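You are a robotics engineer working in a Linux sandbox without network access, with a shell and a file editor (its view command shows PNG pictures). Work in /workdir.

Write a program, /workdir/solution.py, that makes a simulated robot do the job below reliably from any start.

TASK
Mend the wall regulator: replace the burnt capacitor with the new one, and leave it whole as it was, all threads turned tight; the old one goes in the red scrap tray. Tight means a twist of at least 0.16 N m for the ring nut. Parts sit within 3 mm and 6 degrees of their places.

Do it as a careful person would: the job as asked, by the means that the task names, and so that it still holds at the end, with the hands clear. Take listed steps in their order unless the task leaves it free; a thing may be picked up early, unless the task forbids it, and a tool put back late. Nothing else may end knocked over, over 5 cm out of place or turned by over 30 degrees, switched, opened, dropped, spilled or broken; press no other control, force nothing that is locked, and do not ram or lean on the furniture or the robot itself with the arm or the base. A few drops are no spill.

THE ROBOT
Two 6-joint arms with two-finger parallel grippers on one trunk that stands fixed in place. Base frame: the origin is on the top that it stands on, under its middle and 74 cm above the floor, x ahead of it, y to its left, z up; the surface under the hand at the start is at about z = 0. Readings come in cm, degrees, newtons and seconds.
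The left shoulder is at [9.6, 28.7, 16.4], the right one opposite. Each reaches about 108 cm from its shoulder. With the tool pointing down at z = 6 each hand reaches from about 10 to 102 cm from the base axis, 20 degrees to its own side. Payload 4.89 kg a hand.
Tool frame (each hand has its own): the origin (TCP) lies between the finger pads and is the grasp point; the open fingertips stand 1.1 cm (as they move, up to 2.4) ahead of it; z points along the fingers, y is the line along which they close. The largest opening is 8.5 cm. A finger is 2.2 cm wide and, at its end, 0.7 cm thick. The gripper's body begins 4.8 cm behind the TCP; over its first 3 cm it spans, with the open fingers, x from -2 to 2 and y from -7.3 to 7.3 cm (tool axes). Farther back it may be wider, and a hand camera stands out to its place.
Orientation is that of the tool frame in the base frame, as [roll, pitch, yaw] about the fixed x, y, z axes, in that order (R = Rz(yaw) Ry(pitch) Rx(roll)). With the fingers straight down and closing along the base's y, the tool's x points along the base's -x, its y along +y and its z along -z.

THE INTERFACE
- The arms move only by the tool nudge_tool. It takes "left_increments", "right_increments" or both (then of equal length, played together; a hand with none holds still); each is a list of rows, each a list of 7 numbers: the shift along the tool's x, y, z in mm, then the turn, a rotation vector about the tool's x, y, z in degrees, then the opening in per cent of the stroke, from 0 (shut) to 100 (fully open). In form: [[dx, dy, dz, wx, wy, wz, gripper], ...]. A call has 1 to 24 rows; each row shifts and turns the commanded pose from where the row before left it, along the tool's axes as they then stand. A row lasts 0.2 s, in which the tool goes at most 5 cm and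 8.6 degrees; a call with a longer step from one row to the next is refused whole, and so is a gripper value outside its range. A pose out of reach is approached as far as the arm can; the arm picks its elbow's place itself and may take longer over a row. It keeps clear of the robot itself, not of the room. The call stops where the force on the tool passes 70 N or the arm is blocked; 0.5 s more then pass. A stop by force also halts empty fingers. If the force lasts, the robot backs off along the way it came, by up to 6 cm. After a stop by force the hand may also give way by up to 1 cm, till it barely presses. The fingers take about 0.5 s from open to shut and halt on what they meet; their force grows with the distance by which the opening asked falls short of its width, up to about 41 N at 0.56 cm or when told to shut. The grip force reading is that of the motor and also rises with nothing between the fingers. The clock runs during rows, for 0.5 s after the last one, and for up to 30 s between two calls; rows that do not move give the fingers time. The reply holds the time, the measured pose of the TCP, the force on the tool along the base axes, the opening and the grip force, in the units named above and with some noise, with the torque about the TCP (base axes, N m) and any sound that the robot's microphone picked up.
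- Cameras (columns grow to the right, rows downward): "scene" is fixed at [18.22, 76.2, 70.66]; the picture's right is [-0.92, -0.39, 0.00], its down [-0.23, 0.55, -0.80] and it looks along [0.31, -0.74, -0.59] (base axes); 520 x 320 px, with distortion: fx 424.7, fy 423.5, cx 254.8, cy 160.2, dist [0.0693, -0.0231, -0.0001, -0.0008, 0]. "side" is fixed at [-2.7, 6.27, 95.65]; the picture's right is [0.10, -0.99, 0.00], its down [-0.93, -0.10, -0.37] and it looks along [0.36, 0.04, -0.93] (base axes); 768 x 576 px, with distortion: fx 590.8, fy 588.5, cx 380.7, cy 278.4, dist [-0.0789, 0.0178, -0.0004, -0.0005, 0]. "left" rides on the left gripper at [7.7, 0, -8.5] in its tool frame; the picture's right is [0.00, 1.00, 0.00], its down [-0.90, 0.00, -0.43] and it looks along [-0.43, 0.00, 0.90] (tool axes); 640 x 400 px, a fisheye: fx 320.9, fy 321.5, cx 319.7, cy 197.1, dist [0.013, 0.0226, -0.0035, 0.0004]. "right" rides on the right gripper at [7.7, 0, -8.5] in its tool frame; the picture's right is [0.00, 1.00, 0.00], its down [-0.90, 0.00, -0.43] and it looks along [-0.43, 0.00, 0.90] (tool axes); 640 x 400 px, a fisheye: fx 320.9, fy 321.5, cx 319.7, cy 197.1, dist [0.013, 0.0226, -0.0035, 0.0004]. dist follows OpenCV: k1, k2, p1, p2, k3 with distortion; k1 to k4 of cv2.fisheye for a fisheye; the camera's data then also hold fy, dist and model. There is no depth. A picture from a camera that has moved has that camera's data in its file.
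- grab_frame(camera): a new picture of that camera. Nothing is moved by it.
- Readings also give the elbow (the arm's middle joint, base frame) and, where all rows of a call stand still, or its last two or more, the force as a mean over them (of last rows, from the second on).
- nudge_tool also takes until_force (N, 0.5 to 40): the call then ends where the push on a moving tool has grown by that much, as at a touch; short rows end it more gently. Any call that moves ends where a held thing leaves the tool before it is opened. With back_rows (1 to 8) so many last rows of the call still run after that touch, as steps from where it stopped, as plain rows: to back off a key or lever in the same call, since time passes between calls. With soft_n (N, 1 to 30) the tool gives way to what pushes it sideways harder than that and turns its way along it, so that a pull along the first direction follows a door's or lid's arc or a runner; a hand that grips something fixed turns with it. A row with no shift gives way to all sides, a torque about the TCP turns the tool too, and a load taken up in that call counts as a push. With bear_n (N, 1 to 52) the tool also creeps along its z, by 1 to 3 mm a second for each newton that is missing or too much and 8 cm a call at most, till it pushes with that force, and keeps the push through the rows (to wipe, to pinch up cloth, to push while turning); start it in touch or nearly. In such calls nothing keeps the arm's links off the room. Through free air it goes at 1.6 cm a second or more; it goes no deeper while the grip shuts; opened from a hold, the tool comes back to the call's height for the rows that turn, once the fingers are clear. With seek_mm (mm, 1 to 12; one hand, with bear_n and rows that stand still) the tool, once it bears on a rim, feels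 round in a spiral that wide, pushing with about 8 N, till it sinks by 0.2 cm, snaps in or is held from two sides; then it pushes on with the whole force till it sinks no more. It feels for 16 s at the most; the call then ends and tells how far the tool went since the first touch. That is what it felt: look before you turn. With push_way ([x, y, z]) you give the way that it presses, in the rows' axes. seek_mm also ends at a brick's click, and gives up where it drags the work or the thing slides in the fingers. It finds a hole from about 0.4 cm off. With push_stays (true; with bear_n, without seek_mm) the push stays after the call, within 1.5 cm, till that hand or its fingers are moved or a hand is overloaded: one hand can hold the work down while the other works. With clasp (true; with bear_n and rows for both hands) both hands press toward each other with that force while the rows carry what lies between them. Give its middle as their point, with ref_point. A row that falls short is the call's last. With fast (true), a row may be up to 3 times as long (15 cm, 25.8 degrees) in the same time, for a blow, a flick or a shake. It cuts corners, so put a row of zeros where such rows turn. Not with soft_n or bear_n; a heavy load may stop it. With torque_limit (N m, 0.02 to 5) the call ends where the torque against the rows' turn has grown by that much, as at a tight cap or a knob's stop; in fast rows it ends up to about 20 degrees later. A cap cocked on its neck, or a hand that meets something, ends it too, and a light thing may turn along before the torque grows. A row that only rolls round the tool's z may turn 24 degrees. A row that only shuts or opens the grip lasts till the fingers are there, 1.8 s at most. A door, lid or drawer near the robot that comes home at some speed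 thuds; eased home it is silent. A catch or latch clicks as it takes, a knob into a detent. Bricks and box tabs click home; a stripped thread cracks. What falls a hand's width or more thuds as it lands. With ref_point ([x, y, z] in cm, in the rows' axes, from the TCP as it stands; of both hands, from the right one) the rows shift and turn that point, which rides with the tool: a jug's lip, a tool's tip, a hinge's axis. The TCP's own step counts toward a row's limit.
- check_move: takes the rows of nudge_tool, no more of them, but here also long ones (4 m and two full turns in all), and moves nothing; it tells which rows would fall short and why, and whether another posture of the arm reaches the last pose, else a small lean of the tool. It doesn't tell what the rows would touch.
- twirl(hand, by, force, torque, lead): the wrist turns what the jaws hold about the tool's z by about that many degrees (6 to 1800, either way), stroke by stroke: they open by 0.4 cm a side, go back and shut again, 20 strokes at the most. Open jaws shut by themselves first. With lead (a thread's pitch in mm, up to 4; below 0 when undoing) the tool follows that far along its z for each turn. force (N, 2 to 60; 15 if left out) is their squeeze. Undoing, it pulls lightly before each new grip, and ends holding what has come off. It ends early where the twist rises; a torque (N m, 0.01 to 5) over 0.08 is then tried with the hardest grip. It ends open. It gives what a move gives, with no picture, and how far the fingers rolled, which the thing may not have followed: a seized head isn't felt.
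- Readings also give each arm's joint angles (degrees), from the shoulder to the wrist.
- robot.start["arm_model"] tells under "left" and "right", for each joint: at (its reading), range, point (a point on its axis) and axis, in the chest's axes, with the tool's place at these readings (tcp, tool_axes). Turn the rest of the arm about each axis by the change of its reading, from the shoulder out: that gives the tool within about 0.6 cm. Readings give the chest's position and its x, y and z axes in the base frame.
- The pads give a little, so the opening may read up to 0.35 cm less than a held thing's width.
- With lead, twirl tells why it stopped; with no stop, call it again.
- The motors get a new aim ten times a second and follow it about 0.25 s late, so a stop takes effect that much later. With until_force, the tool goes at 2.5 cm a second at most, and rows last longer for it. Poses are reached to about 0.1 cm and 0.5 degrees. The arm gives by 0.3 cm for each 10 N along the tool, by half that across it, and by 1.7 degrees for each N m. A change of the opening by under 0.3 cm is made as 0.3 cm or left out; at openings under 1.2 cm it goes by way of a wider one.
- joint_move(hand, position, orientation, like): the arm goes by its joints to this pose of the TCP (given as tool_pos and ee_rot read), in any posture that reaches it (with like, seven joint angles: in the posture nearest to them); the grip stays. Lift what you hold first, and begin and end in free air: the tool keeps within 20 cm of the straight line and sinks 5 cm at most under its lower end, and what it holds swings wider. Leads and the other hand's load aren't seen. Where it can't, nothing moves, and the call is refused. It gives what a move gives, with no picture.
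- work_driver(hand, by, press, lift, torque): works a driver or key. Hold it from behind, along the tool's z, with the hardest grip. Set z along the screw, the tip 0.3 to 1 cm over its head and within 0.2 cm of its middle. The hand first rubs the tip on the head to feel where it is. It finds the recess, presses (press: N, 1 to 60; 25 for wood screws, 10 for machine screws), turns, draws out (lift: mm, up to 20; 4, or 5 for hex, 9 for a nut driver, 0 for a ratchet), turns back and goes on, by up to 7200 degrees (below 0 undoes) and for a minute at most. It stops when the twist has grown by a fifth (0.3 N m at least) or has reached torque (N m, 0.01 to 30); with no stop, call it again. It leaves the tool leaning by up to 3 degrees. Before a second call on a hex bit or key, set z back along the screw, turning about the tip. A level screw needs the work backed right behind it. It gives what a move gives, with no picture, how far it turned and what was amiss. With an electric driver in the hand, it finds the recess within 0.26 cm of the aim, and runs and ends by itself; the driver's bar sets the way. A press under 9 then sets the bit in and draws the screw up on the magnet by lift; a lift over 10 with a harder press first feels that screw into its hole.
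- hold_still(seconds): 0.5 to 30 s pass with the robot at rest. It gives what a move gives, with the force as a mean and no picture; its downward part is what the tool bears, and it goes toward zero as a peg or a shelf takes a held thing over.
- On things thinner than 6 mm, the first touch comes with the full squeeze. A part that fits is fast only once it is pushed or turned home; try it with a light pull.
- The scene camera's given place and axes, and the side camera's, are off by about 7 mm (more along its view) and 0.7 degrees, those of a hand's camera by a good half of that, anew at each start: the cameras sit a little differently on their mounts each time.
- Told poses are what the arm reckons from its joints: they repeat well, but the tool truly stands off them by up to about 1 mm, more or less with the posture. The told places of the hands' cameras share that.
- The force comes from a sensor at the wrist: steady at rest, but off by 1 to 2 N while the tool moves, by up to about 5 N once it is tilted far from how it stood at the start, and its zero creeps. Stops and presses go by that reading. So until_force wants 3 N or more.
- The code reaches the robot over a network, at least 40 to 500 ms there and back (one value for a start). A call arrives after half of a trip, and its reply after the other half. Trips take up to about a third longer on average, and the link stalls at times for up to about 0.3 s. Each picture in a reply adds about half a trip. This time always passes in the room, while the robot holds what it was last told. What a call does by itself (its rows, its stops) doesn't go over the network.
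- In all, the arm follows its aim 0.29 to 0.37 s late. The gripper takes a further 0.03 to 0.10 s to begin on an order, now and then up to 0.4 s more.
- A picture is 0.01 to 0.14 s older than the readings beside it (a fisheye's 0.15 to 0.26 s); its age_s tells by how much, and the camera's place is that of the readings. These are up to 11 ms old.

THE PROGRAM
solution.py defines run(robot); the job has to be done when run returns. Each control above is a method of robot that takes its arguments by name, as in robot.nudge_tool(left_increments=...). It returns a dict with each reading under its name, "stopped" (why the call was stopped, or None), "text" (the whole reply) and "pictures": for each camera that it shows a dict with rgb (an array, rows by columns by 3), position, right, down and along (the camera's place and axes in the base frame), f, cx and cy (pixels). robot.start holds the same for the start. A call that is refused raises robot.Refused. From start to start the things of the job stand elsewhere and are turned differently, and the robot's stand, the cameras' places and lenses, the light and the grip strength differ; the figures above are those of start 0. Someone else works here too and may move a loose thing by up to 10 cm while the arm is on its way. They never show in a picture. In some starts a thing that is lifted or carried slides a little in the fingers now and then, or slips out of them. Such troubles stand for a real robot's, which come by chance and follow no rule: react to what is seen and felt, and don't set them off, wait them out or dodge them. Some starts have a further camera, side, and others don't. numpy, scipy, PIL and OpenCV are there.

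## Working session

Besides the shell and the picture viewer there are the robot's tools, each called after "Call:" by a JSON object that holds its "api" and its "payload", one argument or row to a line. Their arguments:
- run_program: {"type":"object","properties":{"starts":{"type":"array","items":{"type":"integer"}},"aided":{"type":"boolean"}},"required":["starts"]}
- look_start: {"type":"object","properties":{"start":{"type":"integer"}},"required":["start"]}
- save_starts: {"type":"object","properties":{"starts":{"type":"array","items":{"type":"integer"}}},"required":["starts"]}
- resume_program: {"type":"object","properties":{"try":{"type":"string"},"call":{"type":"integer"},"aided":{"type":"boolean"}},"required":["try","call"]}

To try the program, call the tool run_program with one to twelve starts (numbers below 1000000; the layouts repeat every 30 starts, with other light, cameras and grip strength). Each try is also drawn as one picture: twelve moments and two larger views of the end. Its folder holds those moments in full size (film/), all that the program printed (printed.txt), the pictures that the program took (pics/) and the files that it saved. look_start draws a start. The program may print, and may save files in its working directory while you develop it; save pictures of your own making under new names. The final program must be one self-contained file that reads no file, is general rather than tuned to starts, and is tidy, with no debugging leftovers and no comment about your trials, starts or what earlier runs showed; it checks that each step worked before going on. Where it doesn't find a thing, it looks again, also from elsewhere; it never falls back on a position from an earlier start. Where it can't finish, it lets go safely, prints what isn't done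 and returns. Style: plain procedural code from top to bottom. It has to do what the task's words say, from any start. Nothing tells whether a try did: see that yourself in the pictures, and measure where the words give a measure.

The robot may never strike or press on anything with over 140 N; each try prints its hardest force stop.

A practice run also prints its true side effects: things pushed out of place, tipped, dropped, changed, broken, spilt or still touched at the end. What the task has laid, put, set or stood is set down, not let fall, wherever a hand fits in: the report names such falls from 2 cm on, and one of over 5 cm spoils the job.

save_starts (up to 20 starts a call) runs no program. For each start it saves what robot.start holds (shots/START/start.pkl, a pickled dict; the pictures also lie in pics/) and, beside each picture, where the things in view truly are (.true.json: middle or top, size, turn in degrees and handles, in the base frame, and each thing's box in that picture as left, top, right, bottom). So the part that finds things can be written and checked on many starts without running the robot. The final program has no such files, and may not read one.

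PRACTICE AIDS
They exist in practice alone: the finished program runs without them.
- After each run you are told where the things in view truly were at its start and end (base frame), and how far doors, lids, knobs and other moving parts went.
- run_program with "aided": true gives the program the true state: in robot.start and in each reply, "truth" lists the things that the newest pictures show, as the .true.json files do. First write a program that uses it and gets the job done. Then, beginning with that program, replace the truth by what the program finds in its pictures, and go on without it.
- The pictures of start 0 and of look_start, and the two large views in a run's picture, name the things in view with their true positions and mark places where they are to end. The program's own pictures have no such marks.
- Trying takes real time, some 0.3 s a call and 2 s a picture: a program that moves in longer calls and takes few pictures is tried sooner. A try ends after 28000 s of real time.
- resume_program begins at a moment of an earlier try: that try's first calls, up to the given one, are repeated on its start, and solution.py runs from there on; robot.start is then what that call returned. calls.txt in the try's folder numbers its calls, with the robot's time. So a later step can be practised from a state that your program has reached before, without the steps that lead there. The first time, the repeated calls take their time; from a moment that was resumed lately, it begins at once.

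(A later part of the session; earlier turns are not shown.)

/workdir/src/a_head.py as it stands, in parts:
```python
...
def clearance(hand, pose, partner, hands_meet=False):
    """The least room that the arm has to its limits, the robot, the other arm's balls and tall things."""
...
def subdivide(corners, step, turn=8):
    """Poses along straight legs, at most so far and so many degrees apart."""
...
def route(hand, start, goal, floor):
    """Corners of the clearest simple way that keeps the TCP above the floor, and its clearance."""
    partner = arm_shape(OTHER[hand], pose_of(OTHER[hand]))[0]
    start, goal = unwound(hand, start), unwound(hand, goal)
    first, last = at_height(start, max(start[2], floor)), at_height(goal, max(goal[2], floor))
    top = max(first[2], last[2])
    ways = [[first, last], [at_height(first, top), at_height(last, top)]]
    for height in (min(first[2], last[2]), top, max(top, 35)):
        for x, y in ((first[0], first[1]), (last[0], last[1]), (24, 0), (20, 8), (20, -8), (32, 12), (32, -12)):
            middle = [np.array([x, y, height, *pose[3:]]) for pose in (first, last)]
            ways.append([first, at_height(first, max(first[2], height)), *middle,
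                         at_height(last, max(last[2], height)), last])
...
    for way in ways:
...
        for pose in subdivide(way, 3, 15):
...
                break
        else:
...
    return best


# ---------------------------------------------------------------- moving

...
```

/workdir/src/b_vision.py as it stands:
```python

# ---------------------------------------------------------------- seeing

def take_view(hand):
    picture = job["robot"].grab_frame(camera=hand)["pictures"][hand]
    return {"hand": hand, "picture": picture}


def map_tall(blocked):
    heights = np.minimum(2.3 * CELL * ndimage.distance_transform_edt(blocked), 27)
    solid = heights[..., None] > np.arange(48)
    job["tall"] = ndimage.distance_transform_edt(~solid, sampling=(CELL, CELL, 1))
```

```bash
cd /workdir && python3 - <<'EOF'
s=open('src/a_head.py').read()
old=s[s.index("    enough = min(0.5, clearance(hand, start, partner)"):s.index("# ---------------------------------------------------------------- moving")]
new='''    best, lowest_cost = None, np.inf
    for way in ways:
        way, least, cost = [start, *way, goal], np.inf, 0.0
        for pose in subdivide(way, 3, 15):
            room = clearance(hand, pose, partner)
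            least, cost = min(least, room), cost + max(0.0, 0.2 - room) ** 2
            if cost >= lowest_cost:
                break
        else:
            best, lowest_cost = (way, least), cost - 0.02
    return best


'''
s=s.replace(old,new)
open('src/a_head.py','w').write(s)
EOF
cat dry.py; cat src/a_head.py src/b_vision.py src/c_plan.py src/d_steps.py src/h_truth.py src/h_log.py > solution.py; time python3 dry.py 2 5 2>&1 | tail -40
```

```text
import sys,pickle,time,io,contextlib,numpy as np,traceback
from scipy.spatial.transform import Rotation
from lay import things
SRC=''.join(open('src/'+f).read() for f in ('a_head.py','b_vision.py','c_plan.py','d_steps.py','h_truth.py'))
class Fake:
    class Refused(Exception): pass
    def __init__(s,n,g):
        s.start=pickle.load(open(f'shots/{n}/start.pkl','rb')); s.r={k:v for k,v in s.start.items() if k!='pictures'}; s.g=g; s.t=0; s.n=0; s.least=9; s.where=''
    def check_move(s,**k): return {'text':'every row is in reach'}
    def grab_frame(s,camera): s.n+=1; s.t+=.5; return {'pictures':{camera:None}}
    def nudge_tool(s,**k):
        h='left' if 'left_increments' in k else 'right'; rows=k[h+'_increments']; assert 1<=len(rows)<=24
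        p=np.array(s.r[h+'_tool_pos'],float); R=Rotation.from_euler('xyz',s.r[h+'_ee_rot'],degrees=True).as_matrix()
        f=sys._getframe(1); names=[]; loc={}
        while f: names.append(f.f_code.co_name); loc.setdefault(f.f_code.co_name,f.f_locals); f=f.f_back
        g=s.g; r=dict(s.r); r['stopped']=None; r['text']=''; s.r=r
        for w in rows:
            assert np.linalg.norm(w[:3])<=50 and (np.linalg.norm(w[3:6])<=8.6 or (abs(w[5])<=24 and np.hypot(w[3],w[4])<1e-6)),w
            assert 0<=w[6]<=100
            p=p+R@np.array(w[:3])/10; R=R@Rotation.from_rotvec(w[3:6],degrees=True).as_matrix(); s.t+=max(.2,np.linalg.norm(w[:3])/25 if 'until_force' in k else 0)
            r[h+'_tool_pos']=p.tolist(); r[h+'_ee_rot']=Rotation.from_matrix(R).as_euler('xyz',degrees=True).tolist(); g['job']['reading']=r
            o=g['OTHER'][h]; c=g['clearance'](h,g['pose_of'](h),g['arm_shape'](o,g['pose_of'](o))[0],True)
            if c<s.least and s.t>12: s.least=c; s.where=(h,names[1:5],g['pose_of'](h).round())
        s.t+=.9
        if rows[-1][6]>0: r[h+'_gripper_width']=rows[-1][6]*.0853
        elif 'close_on' in loc: r[h+'_gripper_width']=loc['close_on']['width']
        elif 'steady' in loc: r[h+'_gripper_width']=5.9
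        elif 'regrip_nut' in loc: r[h+'_gripper_width']=2.6
        elif 'press' in loc: r[h+'_gripper_width']=0
        if 'feel_down' in loc and names[2] in('set_down','insert','press'):
            r['stopped']='touch'; r[h+'_tool_pos'][2]=loc[names[2]]['goal'][2]
        if 'wind' in loc and 'tighten_nut' in loc and g['job']['nut raised']<.08: r['stopped']='torque'
        r[h+'_wrist_torque']=[0,0,.3 if names[1]=='tighten_nut' else 0]
        if 'bear_n' in k: r['text']='heard: snap'
        return r
def one(n,verbose=False):
    g={}; exec(SRC,g); T=things(n); rob=Fake(n,g); g['H']['T'].update(T); g['keep']=lambda *a:0
    log=[]
    def notice(view,name):
        if name not in g['places']: g['places'][name]=g['tplace'](T[g['NAMES'][name]])
        return True
    g['notice']=notice; g['pointer_yaw']=lambda v,p:p[3]
    lo=g['lift_off']; sd=g['set_down']
    def lift_off(h,name,grasp): log.append(f"{h[0]}:{name[:5]}{grasp}"); lo(h,name,grasp)
    def set_down(h,place): log.append('>'+str(np.round(place[[0,1,3]]).astype(int).tolist()).replace(' ','')); sd(h,place)
    g['lift_off']=lift_off; g['set_down']=set_down
    t=time.time(); buf=io.StringIO()
    with contextlib.redirect_stdout(buf): g['run'](rob)
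    bad=[l for l in buf.getvalue().split('\n') if l and not l.startswith('done')]
    print(n,f'cpu {time.time()-t:.0f} sim {rob.t:.0f} pics {rob.n} least {rob.least:.1f}',rob.where if rob.least<-.3 else '',' '.join(log).replace(', ',','),bad or '',flush=True)
for n in (map(int,sys.argv[1:]) if sys.argv[1:] else range(30)):
    try: one(n)
    except Exception: print(n); traceback.print_exc(); break
2 cpu 2 sim 441 pics 22 least 0.8  r:knob(0,20) >[26,2,254] r:nut(84,0) >[38,2,254] r:cover(0,0) >[36,-8,254] r:burnt(0,0) >[17,10,169] r:new c(270,0) r:cover(0,0) r:nut(0,0) r:knob(0,0) 
5 cpu 2 sim 440 pics 22 least 0.8  r:knob(0,20) >[26,0,267] r:nut(84,0) >[35,2,267] r:cover(0,0) >[16,1,267] r:burnt(0,0) >[20,-12,-180] r:new c(90,0) r:cover(0,0) r:nut(0,0) r:knob(0,0) 
real	0m4.091s
user	0m4.015s
sys	0m0.177s
```

```bash
cd /workdir && time python3 dry.py 2>&1 | tail -40
```

```text
0 cpu 2 sim 442 pics 22 least -0.1  r:knob(0,20) >[18,6,226] r:nut(84,0) >[16,13,226] r:cover(0,0) >[16,-5,226] r:burnt(0,0) >[26,-12,-90] r:new c(0,0) r:cover(0,0) r:nut(0,0) r:knob(0,0) 
1 cpu 3 sim 493 pics 24 least 1.3  r:regul(0,0) >[17,-2,-75] r:knob(0,20) >[22,-12,285] r:nut(84,0) >[14,-14,285] r:cover(0,0) >[30,-12,285] r:burnt(0,0) >[35,13,103] r:new c(180,0) r:cover(0,0) r:nut(0,0) r:knob(0,0) r:regul(0,0) >[13,0,-7] 
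2 cpu 2 sim 441 pics 22 least 0.8  r:knob(0,20) >[26,2,254] r:nut(84,0) >[38,2,254] r:cover(0,0) >[36,-8,254] r:burnt(0,0) >[17,10,169] r:new c(270,0) r:cover(0,0) r:nut(0,0) r:knob(0,0) 
3 cpu 5 sim 521 pics 26 least 0.4  r:regul(0,0) >[17,8,-120] r:knob(0,20) >[12,-8,240] r:nut(84,0) >[14,-16,240] r:cover(0,0) >[22,-18,240] r:burnt(0,0) >[23,-5,-92] l:new c(90,-20) >[34,-8,-120] r:new c(0,0) r:cover(0,0) r:nut(0,0) r:knob(30,0) r:regul(0,0) >[15,11,-159] 
4 cpu 3 sim 488 pics 24 least 1.0  r:regul(180,0) >[23,4,60] l:knob(0,20) >[28,14,60] l:nut(84,0) >[34,10,60] l:cover(0,0) >[23,22,60] l:burnt(0,0) >[31,-12,-90] l:new c(270,0) l:cover(0,0) l:nut(0,0) l:knob(0,0) l:regul(0,0) >[24,5,-15] 
5 cpu 2 sim 440 pics 22 least 0.8  r:knob(0,20) >[26,0,267] r:nut(84,0) >[35,2,267] r:cover(0,0) >[16,1,267] r:burnt(0,0) >[20,-12,-180] r:new c(90,0) r:cover(0,0) r:nut(0,0) r:knob(0,0) 
6 cpu 3 sim 478 pics 24 least 1.4  r:regul(180,0) >[22,7,-105] r:knob(0,20) >[32,2,255] r:nut(84,0) >[12,-10,255] r:cover(0,0) >[36,-6,255] r:burnt(0,0) >[24,-8,-164] r:new c(90,0) r:cover(0,0) r:nut(0,0) r:knob(0,0) r:regul(0,0) >[20,9,-83] 
7 cpu 3 sim 497 pics 24 least 2.3  r:regul(180,0) >[29,16,-105] r:knob(0,20) >[24,6,255] r:nut(84,0) >[36,10,255] r:cover(0,0) >[18,12,255] r:burnt(0,0) >[26,-12,-90] r:new c(270,0) r:cover(0,0) r:nut(0,0) r:knob(0,0) r:regul(0,0) >[29,16,-31] 
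8 cpu 4 sim 481 pics 24 least 0.3  r:regul(0,0) >[24,16,-120] r:knob(0,20) >[32,7,240] r:nut(84,0) >[12,10,240] r:cover(0,0) >[35,-2,240] r:burnt(0,0) >[22,1,100] r:new c(90,0) r:cover(0,0) r:nut(0,0) r:knob(0,0) r:regul(0,0) >[21,20,-66] 
9 cpu 3 sim 478 pics 24 least 0.1  r:regul(0,0) >[17,-6,-105] r:knob(0,20) >[22,-18,300] r:nut(84,0) >[12,-17,255] r:cover(0,0) >[28,-24,255] r:burnt(0,0) >[28,-8,-89] r:new c(180,0) r:cover(0,0) r:nut(0,0) r:knob(300,0) r:regul(0,0) >[11,-10,-104] 
10 cpu 5 sim 534 pics 26 least 0.6  l:regul(0,20) >[20,13,-120] r:knob(0,20) >[26,4,240] r:nut(84,0) >[28,-4,240] r:cover(0,0) >[34,-8,240] r:burnt(0,0) >[17,-4,102] l:new c(270,0) >[23,-14,-120] r:new c(0,0) r:cover(0,0) r:nut(0,0) r:knob(0,0) l:regul(0,20) >[14,19,-154] 
11 cpu 2 sim 435 pics 22 least 2.0  r:knob(0,20) >[38,-22,271] r:nut(84,0) >[30,-22,271] r:cover(0,0) >[46,-24,271] r:burnt(0,0) >[20,-15,-58] r:new c(0,0) r:cover(0,0) r:nut(0,0) r:knob(0,0) 
12 cpu 2 sim 458 pics 22 least 1.4  r:knob(0,20) >[35,-6,292] r:nut(84,0) >[38,2,292] r:cover(0,0) >[40,-16,292] r:burnt(0,0) >[22,-12,97] r:new c(0,0) r:cover(0,0) r:nut(0,0) r:knob(0,0) 
13 cpu 3 sim 481 pics 24 least 1.3  r:regul(180,0) >[17,2,-105] r:knob(0,20) >[12,-8,255] r:nut(84,0) >[24,-4,255] r:cover(0,0) >[32,-5,255] r:burnt(0,0) >[22,-18,-170] r:new c(270,0) r:cover(0,0) r:nut(0,0) r:knob(0,0) r:regul(0,0) >[14,5,-52] 
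14 cpu 5 sim 483 pics 24 least 0.6  r:regul(180,0) >[30,19,90] l:knob(0,20) >[30,31,90] l:nut(84,0) >[32,38,90] l:cover(0,0) >[14,2,90] l:burnt(0,0) >[17,17,132] l:new c(90,0) l:cover(0,0) l:nut(0,0) l:knob(0,0) l:regul(0,0) >[30,16,-85] 
15 cpu 2 sim 439 pics 22 least 0.8  r:knob(0,20) >[38,2,276] r:nut(84,0) >[38,-5,276] r:cover(0,0) >[46,-4,276] r:burnt(0,0) >[26,-9,-22] r:new c(270,0) r:cover(0,0) r:nut(0,0) r:knob(0,0) 
16 cpu 2 sim 441 pics 22 least 0.8  r:knob(0,20) >[23,2,260] r:nut(84,0) >[18,10,260] r:cover(0,0) >[36,0,260] r:burnt(0,0) >[14,-4,366] r:new c(90,0) r:cover(0,0) r:nut(0,0) r:knob(0,0) 
17 cpu 2 sim 494 pics 24 least 1.3  r:regul(180,0) >[17,-2,-75] r:knob(0,20) >[22,-12,285] r:nut(84,0) >[14,-14,285] r:cover(0,0) >[30,-16,285] r:burnt(0,0) >[30,-1,84] r:new c(180,0) r:cover(0,0) r:nut(0,0) r:knob(0,0) r:regul(0,0) >[14,-1,-55] 
18 cpu 3 sim 487 pics 24 least 0.0  r:regul(0,0) >[18,12,-120] r:knob(0,20) >[17,0,240] r:nut(84,0) >[24,4,240] r:cover(0,0) >[23,-6,240] r:burnt(0,0) >[36,7,80] r:new c(90,0) r:cover(0,0) r:nut(0,0) r:knob(0,0) r:regul(0,0) >[16,12,-79] 
19 cpu 2 sim 448 pics 22 least 0.2  r:knob(0,20) >[23,7,245] r:nut(84,0) >[18,13,245] r:cover(0,0) >[18,-2,245] r:burnt(0,0) >[26,-14,92] r:new c(90,0) r:cover(0,0) r:nut(0,0) r:knob(0,0) 
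20 cpu 2 sim 452 pics 22 least 0.7  r:knob(0,20) >[16,6,233] r:nut(84,0) >[32,6,233] r:cover(0,0) >[12,-8,233] r:burnt(0,0) >[25,-4,125] r:new c(0,0) r:cover(0,0) r:nut(0,0) r:knob(0,0) 
21 cpu 2 sim 435 pics 22 least 4.0  r:knob(0,20) >[35,-17,264] r:nut(84,0) >[28,-18,264] r:cover(0,0) >[42,-22,264] r:burnt(0,0) >[20,-9,10] r:new c(90,0) r:cover(0,0) r:nut(0,0) r:knob(0,0) 
22 cpu 2 sim 442 pics 22 least 2.6  r:knob(0,20) >[34,-4,257] r:nut(84,0) >[41,-4,257] r:cover(0,0) >[26,6,257] r:burnt(0,0) >[21,-17,-176] r:new c(270,0) r:cover(0,0) r:nut(0,0) r:knob(0,0) 
23 cpu 4 sim 488 pics 24 least -0.1  r:regul(0,0) >[34,25,-105] r:knob(0,20) >[32,4,255] r:nut(84,0) >[24,1,255] r:cover(0,0) >[38,-2,255] r:burnt(0,0) >[25,14,-131] r:new c(90,0) r:cover(0,0) r:nut(0,0) r:knob(0,0) r:regul(0,0) >[23,34,-130] 
24 cpu 5 sim 497 pics 24 least 0.6  r:regul(180,0) >[32,24,-90] r:knob(0,20) >[22,14,270] r:nut(84,0) >[20,7,270] r:cover(0,0) >[41,1,270] r:burnt(0,0) >[30,5,-97] r:new c(180,0) r:cover(0,0) r:nut(0,0) r:knob(0,0) r:regul(0,0) >[32,24,-70] 
25 cpu 3 sim 482 pics 24 least 0.8  r:regul(180,0) >[26,16,-105] r:knob(0,20) >[22,6,255] r:nut(84,0) >[29,4,255] r:cover(0,0) >[16,12,255] r:burnt(0,0) >[23,-6,166] r:new c(90,0) r:cover(0,0) r:nut(0,0) r:knob(0,0) r:regul(0,0) >[26,16,-48] 
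26 cpu 2 sim 477 pics 24 least 1.6  r:regul(0,0) >[35,-4,-120] r:knob(0,20) >[30,-14,240] r:nut(84,0) >[40,-14,240] r:cover(0,0) >[22,-17,240] r:burnt(0,0) >[19,-2,-44] r:new c(180,0) r:cover(0,0) r:nut(0,0) r:knob(0,0) r:regul(0,0) >[36,-4,-170] 
27 cpu 2 sim 475 pics 24 least 0.2  r:regul(0,0) >[26,8,-105] r:knob(0,20) >[24,-4,255] r:nut(84,0) >[34,2,255] r:cover(0,0) >[12,12,255] r:burnt(0,0) >[13,-4,351] r:new c(90,0) r:cover(0,0) r:nut(0,0) r:knob(0,0) r:regul(0,0) >[26,8,-93] 
28 cpu 2 sim 450 pics 22 least 1.2  r:knob(0,20) >[17,1,229] r:nut(84,0) >[24,0,229] r:cover(0,0) >[18,-10,229] r:burnt(0,0) >[35,0,92] r:new c(270,0) r:cover(0,0) r:nut(0,0) r:knob(0,0) 
29 cpu 2 sim 443 pics 22 least 3.0  r:knob(0,20) >[28,-12,277] r:nut(84,0) >[36,-6,277] r:cover(0,0) >[35,-17,277] r:burnt(0,0) >[13,-14,5] r:new c(270,0) r:cover(0,0) r:nut(0,0) r:knob(0,0) 
real	1m20.852s
user	1m20.218s
sys	0m0.802s
```

Call:
{"api": "run_program", "payload": {
  "starts": [0,12],
  "aided": true
}}

```text
start 0: the program ran to its end; ended at 530 s after 254 calls; force stops 0; side effects: none; picture: runs/020_start0/film.png
truly, at the start (base frame, cm): regulator base middle [27.1, 13.0, 2.8], turned -134.0 degrees; new capacitor middle [30.3, -0.6, 1.1], turned -117.0 degrees; regulator cover middle [27.1, 13.0, 1.9], turned -134.0 degrees; ring nut middle [25.5, 11.4, 3.9], turned -134.0 degrees; speed knob middle [25.5, 11.4, 5.4], turned -134.0 degrees; red scrap tray top [26.0, -12.0, 0.4], turned -90.0 degrees; regulator leaflet middle [53.6, 6.1, 13.3], turned -98.0 degrees; scrap tray middle [26.0, -12.0, 1.3], turned -90.0 degrees
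truly, at the end (base frame, cm): regulator base middle [27.1, 12.7, 2.8], turned -135.0 degrees; new capacitor middle [28.6, 14.3, 1.9], turned -135.0 degrees; regulator cover middle [27.0, 12.7, 1.9], turned -135.0 degrees; ring nut middle [25.5, 11.1, 3.9], turned -23.0 degrees; speed knob middle [25.5, 11.1, 5.4], turned -135.0 degrees; burnt capacitor middle [26.1, -12.0, 1.5], turned -90.0 degrees; red scrap tray top [26.0, -12.0, 0.4], turned -90.0 degrees; regulator leaflet middle [53.6, 6.1, 13.3], turned -98.0 degrees
28.65, 45.97, 179.8, -0.1] F [-0.1, -0.2, -0.5] Tz 0.0 w 7.48 0.0  
      t495 r glide<view_from<look n10 [28.92, 14.53, 10.49, 224.9, 0.1] F [0.0, 0.2, 0.5] Tz 0.03 w 8.53 0.1  
   seen 22 regulator [  27.1   12.8    0.  -135. ] 0
      t497 r glide<view_from<look n6 [20.24, 7.22, 10.52, 226.3, 0.1] F [0.3, 0.3, 0.4] Tz 0.0 w 8.53 0.0  
   seen 23 knob [  18.4    5.5    0.  -134. ] 0
      t499 r glide<travel<close_on n1 [18.42, 5.59, 10.5, 225.8, 0.1] F [0.2, 0.2, 0.5] Tz 0.03 w 5.04 0.0  
      t503 r feel_down<close_on<take n8 [18.4, 5.46, 2.68, 225.8, 0.1] F [0.6, 0.5, 0.9] Tz 0.03 w 5.04 0.1  
      t505 r set_jaws<close_on<take n1 [18.4, 5.45, 2.67, 226.1, 0.1] F [0.3, 0.1, 1.0] Tz 0.03 w 3.0 40.0  
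      t506 r glide<carry<insert n1 [18.38, 5.43, 3.64, 226.1, 0.1] F [-0.2, -0.3, -0.2] Tz 0.01 w 3.0 40.3  
      t508 r glide<carry<insert n9 [25.59, 11.27, 9.1, 225.1, 0.1] F [-0.6, 0.2, 0.5] Tz 0.01 w 3.0 41.2  
      t511 r feel_down<insert<push_knob_on n12 [25.51, 11.21, 7.4, 225.1, 0.1] F [0.3, 0.5, 2.0] Tz 0.03 w 3.0 39.9 STOP stopped in row 12 (right hand): the force on the tool changed by as much as was asked; the 
      t513 r set_jaws<let_go<seat n1 [25.51, 11.21, 7.39, 225.1, 0.1] F [0.6, 0.3, 1.2] Tz 0.04 w 4.0 0.0  
      t514 r glide<let_go<seat n2 [25.57, 11.25, 10.5, 225.1, -0.1] F [0.4, 0.1, 0.0] Tz 0.0 w 4.0 0.1  
      t515 r glide<view_from<look n4 [28.88, 14.55, 10.46, 224.6, -0.4] F [-0.4, -0.2, 0.4] Tz 0.03 w 8.53 0.0  
   seen 24 regulator [  27.1   12.8    0.  -135. ] 0
      t518 r set_jaws<press<check_seated n1 [28.87, 14.55, 10.46, 224.6, -0.4] F [0.0, 0.1, 0.7] Tz 0.02 w 0.0 30.6  
      t519 r glide<travel<press n3 [25.53, 11.2, 10.45, 224.6, 0.2] F [0.3, -0.1, 0.3] Tz 0.03 w 0.0 31.1  
      t521 r feel_down<press<check_seated n9 [25.59, 11.36, 8.66, 224.6, 0.1] F [0.4, 0.8, 2.1] Tz 0.04 w 0.0 30.8 STOP stopped in row 8 (right hand): the force on the tool changed by as much as was asked; the  
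      t524 r press<check_seated<push_knob_on n8 [25.59, 11.39, 8.5, 224.6, 0.2] F [-7.0, -8.7, 52.0] Tz 0.04 w 0.0 30.9  ['heard: snap']
      t525 r glide<press<check_seated n2 [25.52, 11.16, 8.54, 224.6, -0.3] F [0.7, 0.8, 1.4] Tz 0.03 w 0.0 30.3  
done: push the knob on
done: put the regulator back
      t526 r glide<let_go<run n1 [25.51, 11.11, 10.49, 224.6, -0.4] F [-0.1, -0.2, 0.2] Tz 0.0 w 4.56 0.1  
      t530 r glide<rest<run n14 [46.1, -28.6, 45.79, 180.1, -0.0] F [0.1, 0.0, 0.5] Tz 0.0 w 4.56 0.1  
real seconds 534 cpu 3

start 12: the program ran to its end; ended at 126 s after 66 calls; force stops 0; side effects: none; picture: runs/020_start12/film.png
truly, at the start (base frame, cm): regulator base middle [28.2, 3.3, 2.8], turned -68.0 degrees; new capacitor middle [30.8, -12.7, 1.1], turned -71.0 degrees; regulator cover middle [28.2, 3.3, 1.9], turned -68.0 degrees; ring nut middle [29.0, 1.2, 3.9], turned -68.0 degrees; speed knob middle [29.0, 1.2, 5.4], turned -68.0 degrees; red scrap tray top [21.8, -11.5, 0.4], turned 97.0 degrees; regulator leaflet middle [56.8, 5.4, 13.3], turned -85.0 degrees
truly, at the end (base frame, cm): regulator base middle [28.2, 3.3, 2.8], turned -68.0 degrees; new capacitor middle [30.8, -12.7, 1.1], turned -71.0 degrees; regulator cover middle [28.2, 3.3, 1.9], turned -68.0 degrees; ring nut middle [29.0, 1.2, 3.9], turned -68.0 degrees; speed knob middle [35.0, -6.4, 0.8], turned -68.0 degrees; red scrap tray top [21.8, -11.5, 0.4], turned 97.0 degrees
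and out of reach, approached as far as the arm can: row 3 (row 3: the arm would meet the robot's body; short by 0.4 cm and 0.0 degrees)"]
undo the ring nut: the left hand fell short: out of reach
      t88 l glide<let_go<recover n2 [26.83, 6.57, 10.41, 112.2, 38.3] F [-1.4, 0.5, -0.8] Tz 0.04 w 7.55 0.0  
      t91 l glide<rest<make_way_for n12 [46.1, 28.38, 46.11, 179.7, -0.1] F [-0.8, -0.4, 0.3] Tz 0.0 w 7.55 0.0  
      t95 r glide<view_from<look n16 [27.35, 5.48, 10.49, 292.0, -0.1] F [0.3, -0.1, 0.7] Tz 0.02 w 8.51 0.1  
   seen 9 regulator [ 28.2   3.3   0.  -68. ] 0
      t99 r glide<rest<make_way_for n15 [45.88, -28.58, 46.01, 179.8, 0.1] F [-0.3, 0.5, 0.7] Tz 0.0 w 8.51 0.0  
      t102 l glide<travel<close_on n11 [26.97, 6.53, 10.61, 112.35, 38.1] F [-1.3, 0.5, 0.1] Tz 0.07 w 7.55 0.2  
      t104 l feel_down<close_on<steady n8 [26.91, 6.5, 7.81, 112.15, 38.0] F [-1.0, 0.7, 0.0] Tz 0.03 w 7.55 0.1  ["left hand out of reach, approached as far as the arm can: row 4 (row 4: the arm would meet the robot's body; short by 1.0 cm and 0.0 degrees)"]
undo the ring nut: the left hand fell short: out of reach
      t106 l glide<let_go<recover n2 [26.89, 6.47, 10.51, 112.16, 38.2] F [-1.2, 0.4, -0.5] Tz 0.03 w 7.55 0.0  
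      t109 l glide<rest<make_way_for n11 [46.03, 28.65, 45.91, 179.9, -0.1] F [-0.3, -0.2, -0.2] Tz -0.01 w 7.55 0.1  
      t113 r glide<view_from<look n17 [27.24, 5.67, 10.52, 291.9, 0.1] F [0.0, 0.1, 0.3] Tz 0.01 w 8.51 0.1  
   seen 10 regulator [ 28.2   3.3   0.  -68. ] 0
      t117 r glide<rest<make_way_for n14 [45.94, -28.58, 46.05, 180.0, 0.2] F [-0.2, 0.3, -0.6] Tz 0.01 w 8.51 0.1  
      t120 l glide<travel<close_on n11 [26.91, 6.53, 10.63, 112.18, 37.9] F [-1.1, 0.9, 0.0] Tz 0.03 w 7.55 0.0  
      t122 l feel_down<close_on<steady n8 [26.81, 6.52, 8.02, 112.18, 38.4] F [-0.9, 0.4, -0.4] Tz 0.05 w 7.55 0.0  ["left hand out of reach, approached as far as the arm can: row 3 (row 3: the arm would meet the robot's body; short by 0.4 cm and 0.0 degrees)"]
undo the ring nut: the left hand fell short: out of reach
not done: undo the ring nut; lift the cover off; put the burnt capacitor in the tray; seat the new capacitor; put the cover on; tighten the ring nut; push the knob on; put the regulator back
      t123 l glide<let_go<run n2 [26.88, 6.54, 10.44, 112.11, 38.4] F [-1.2, 0.6, -0.7] Tz 0.04 w 7.55 0.1  
      t126 l glide<rest<run n12 [45.98, 28.42, 46.1, 179.9, -0.0] F [-0.7, -0.2, -0.2] Tz -0.01 w 7.55 0.0  
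real seconds 111 cpu 1
```

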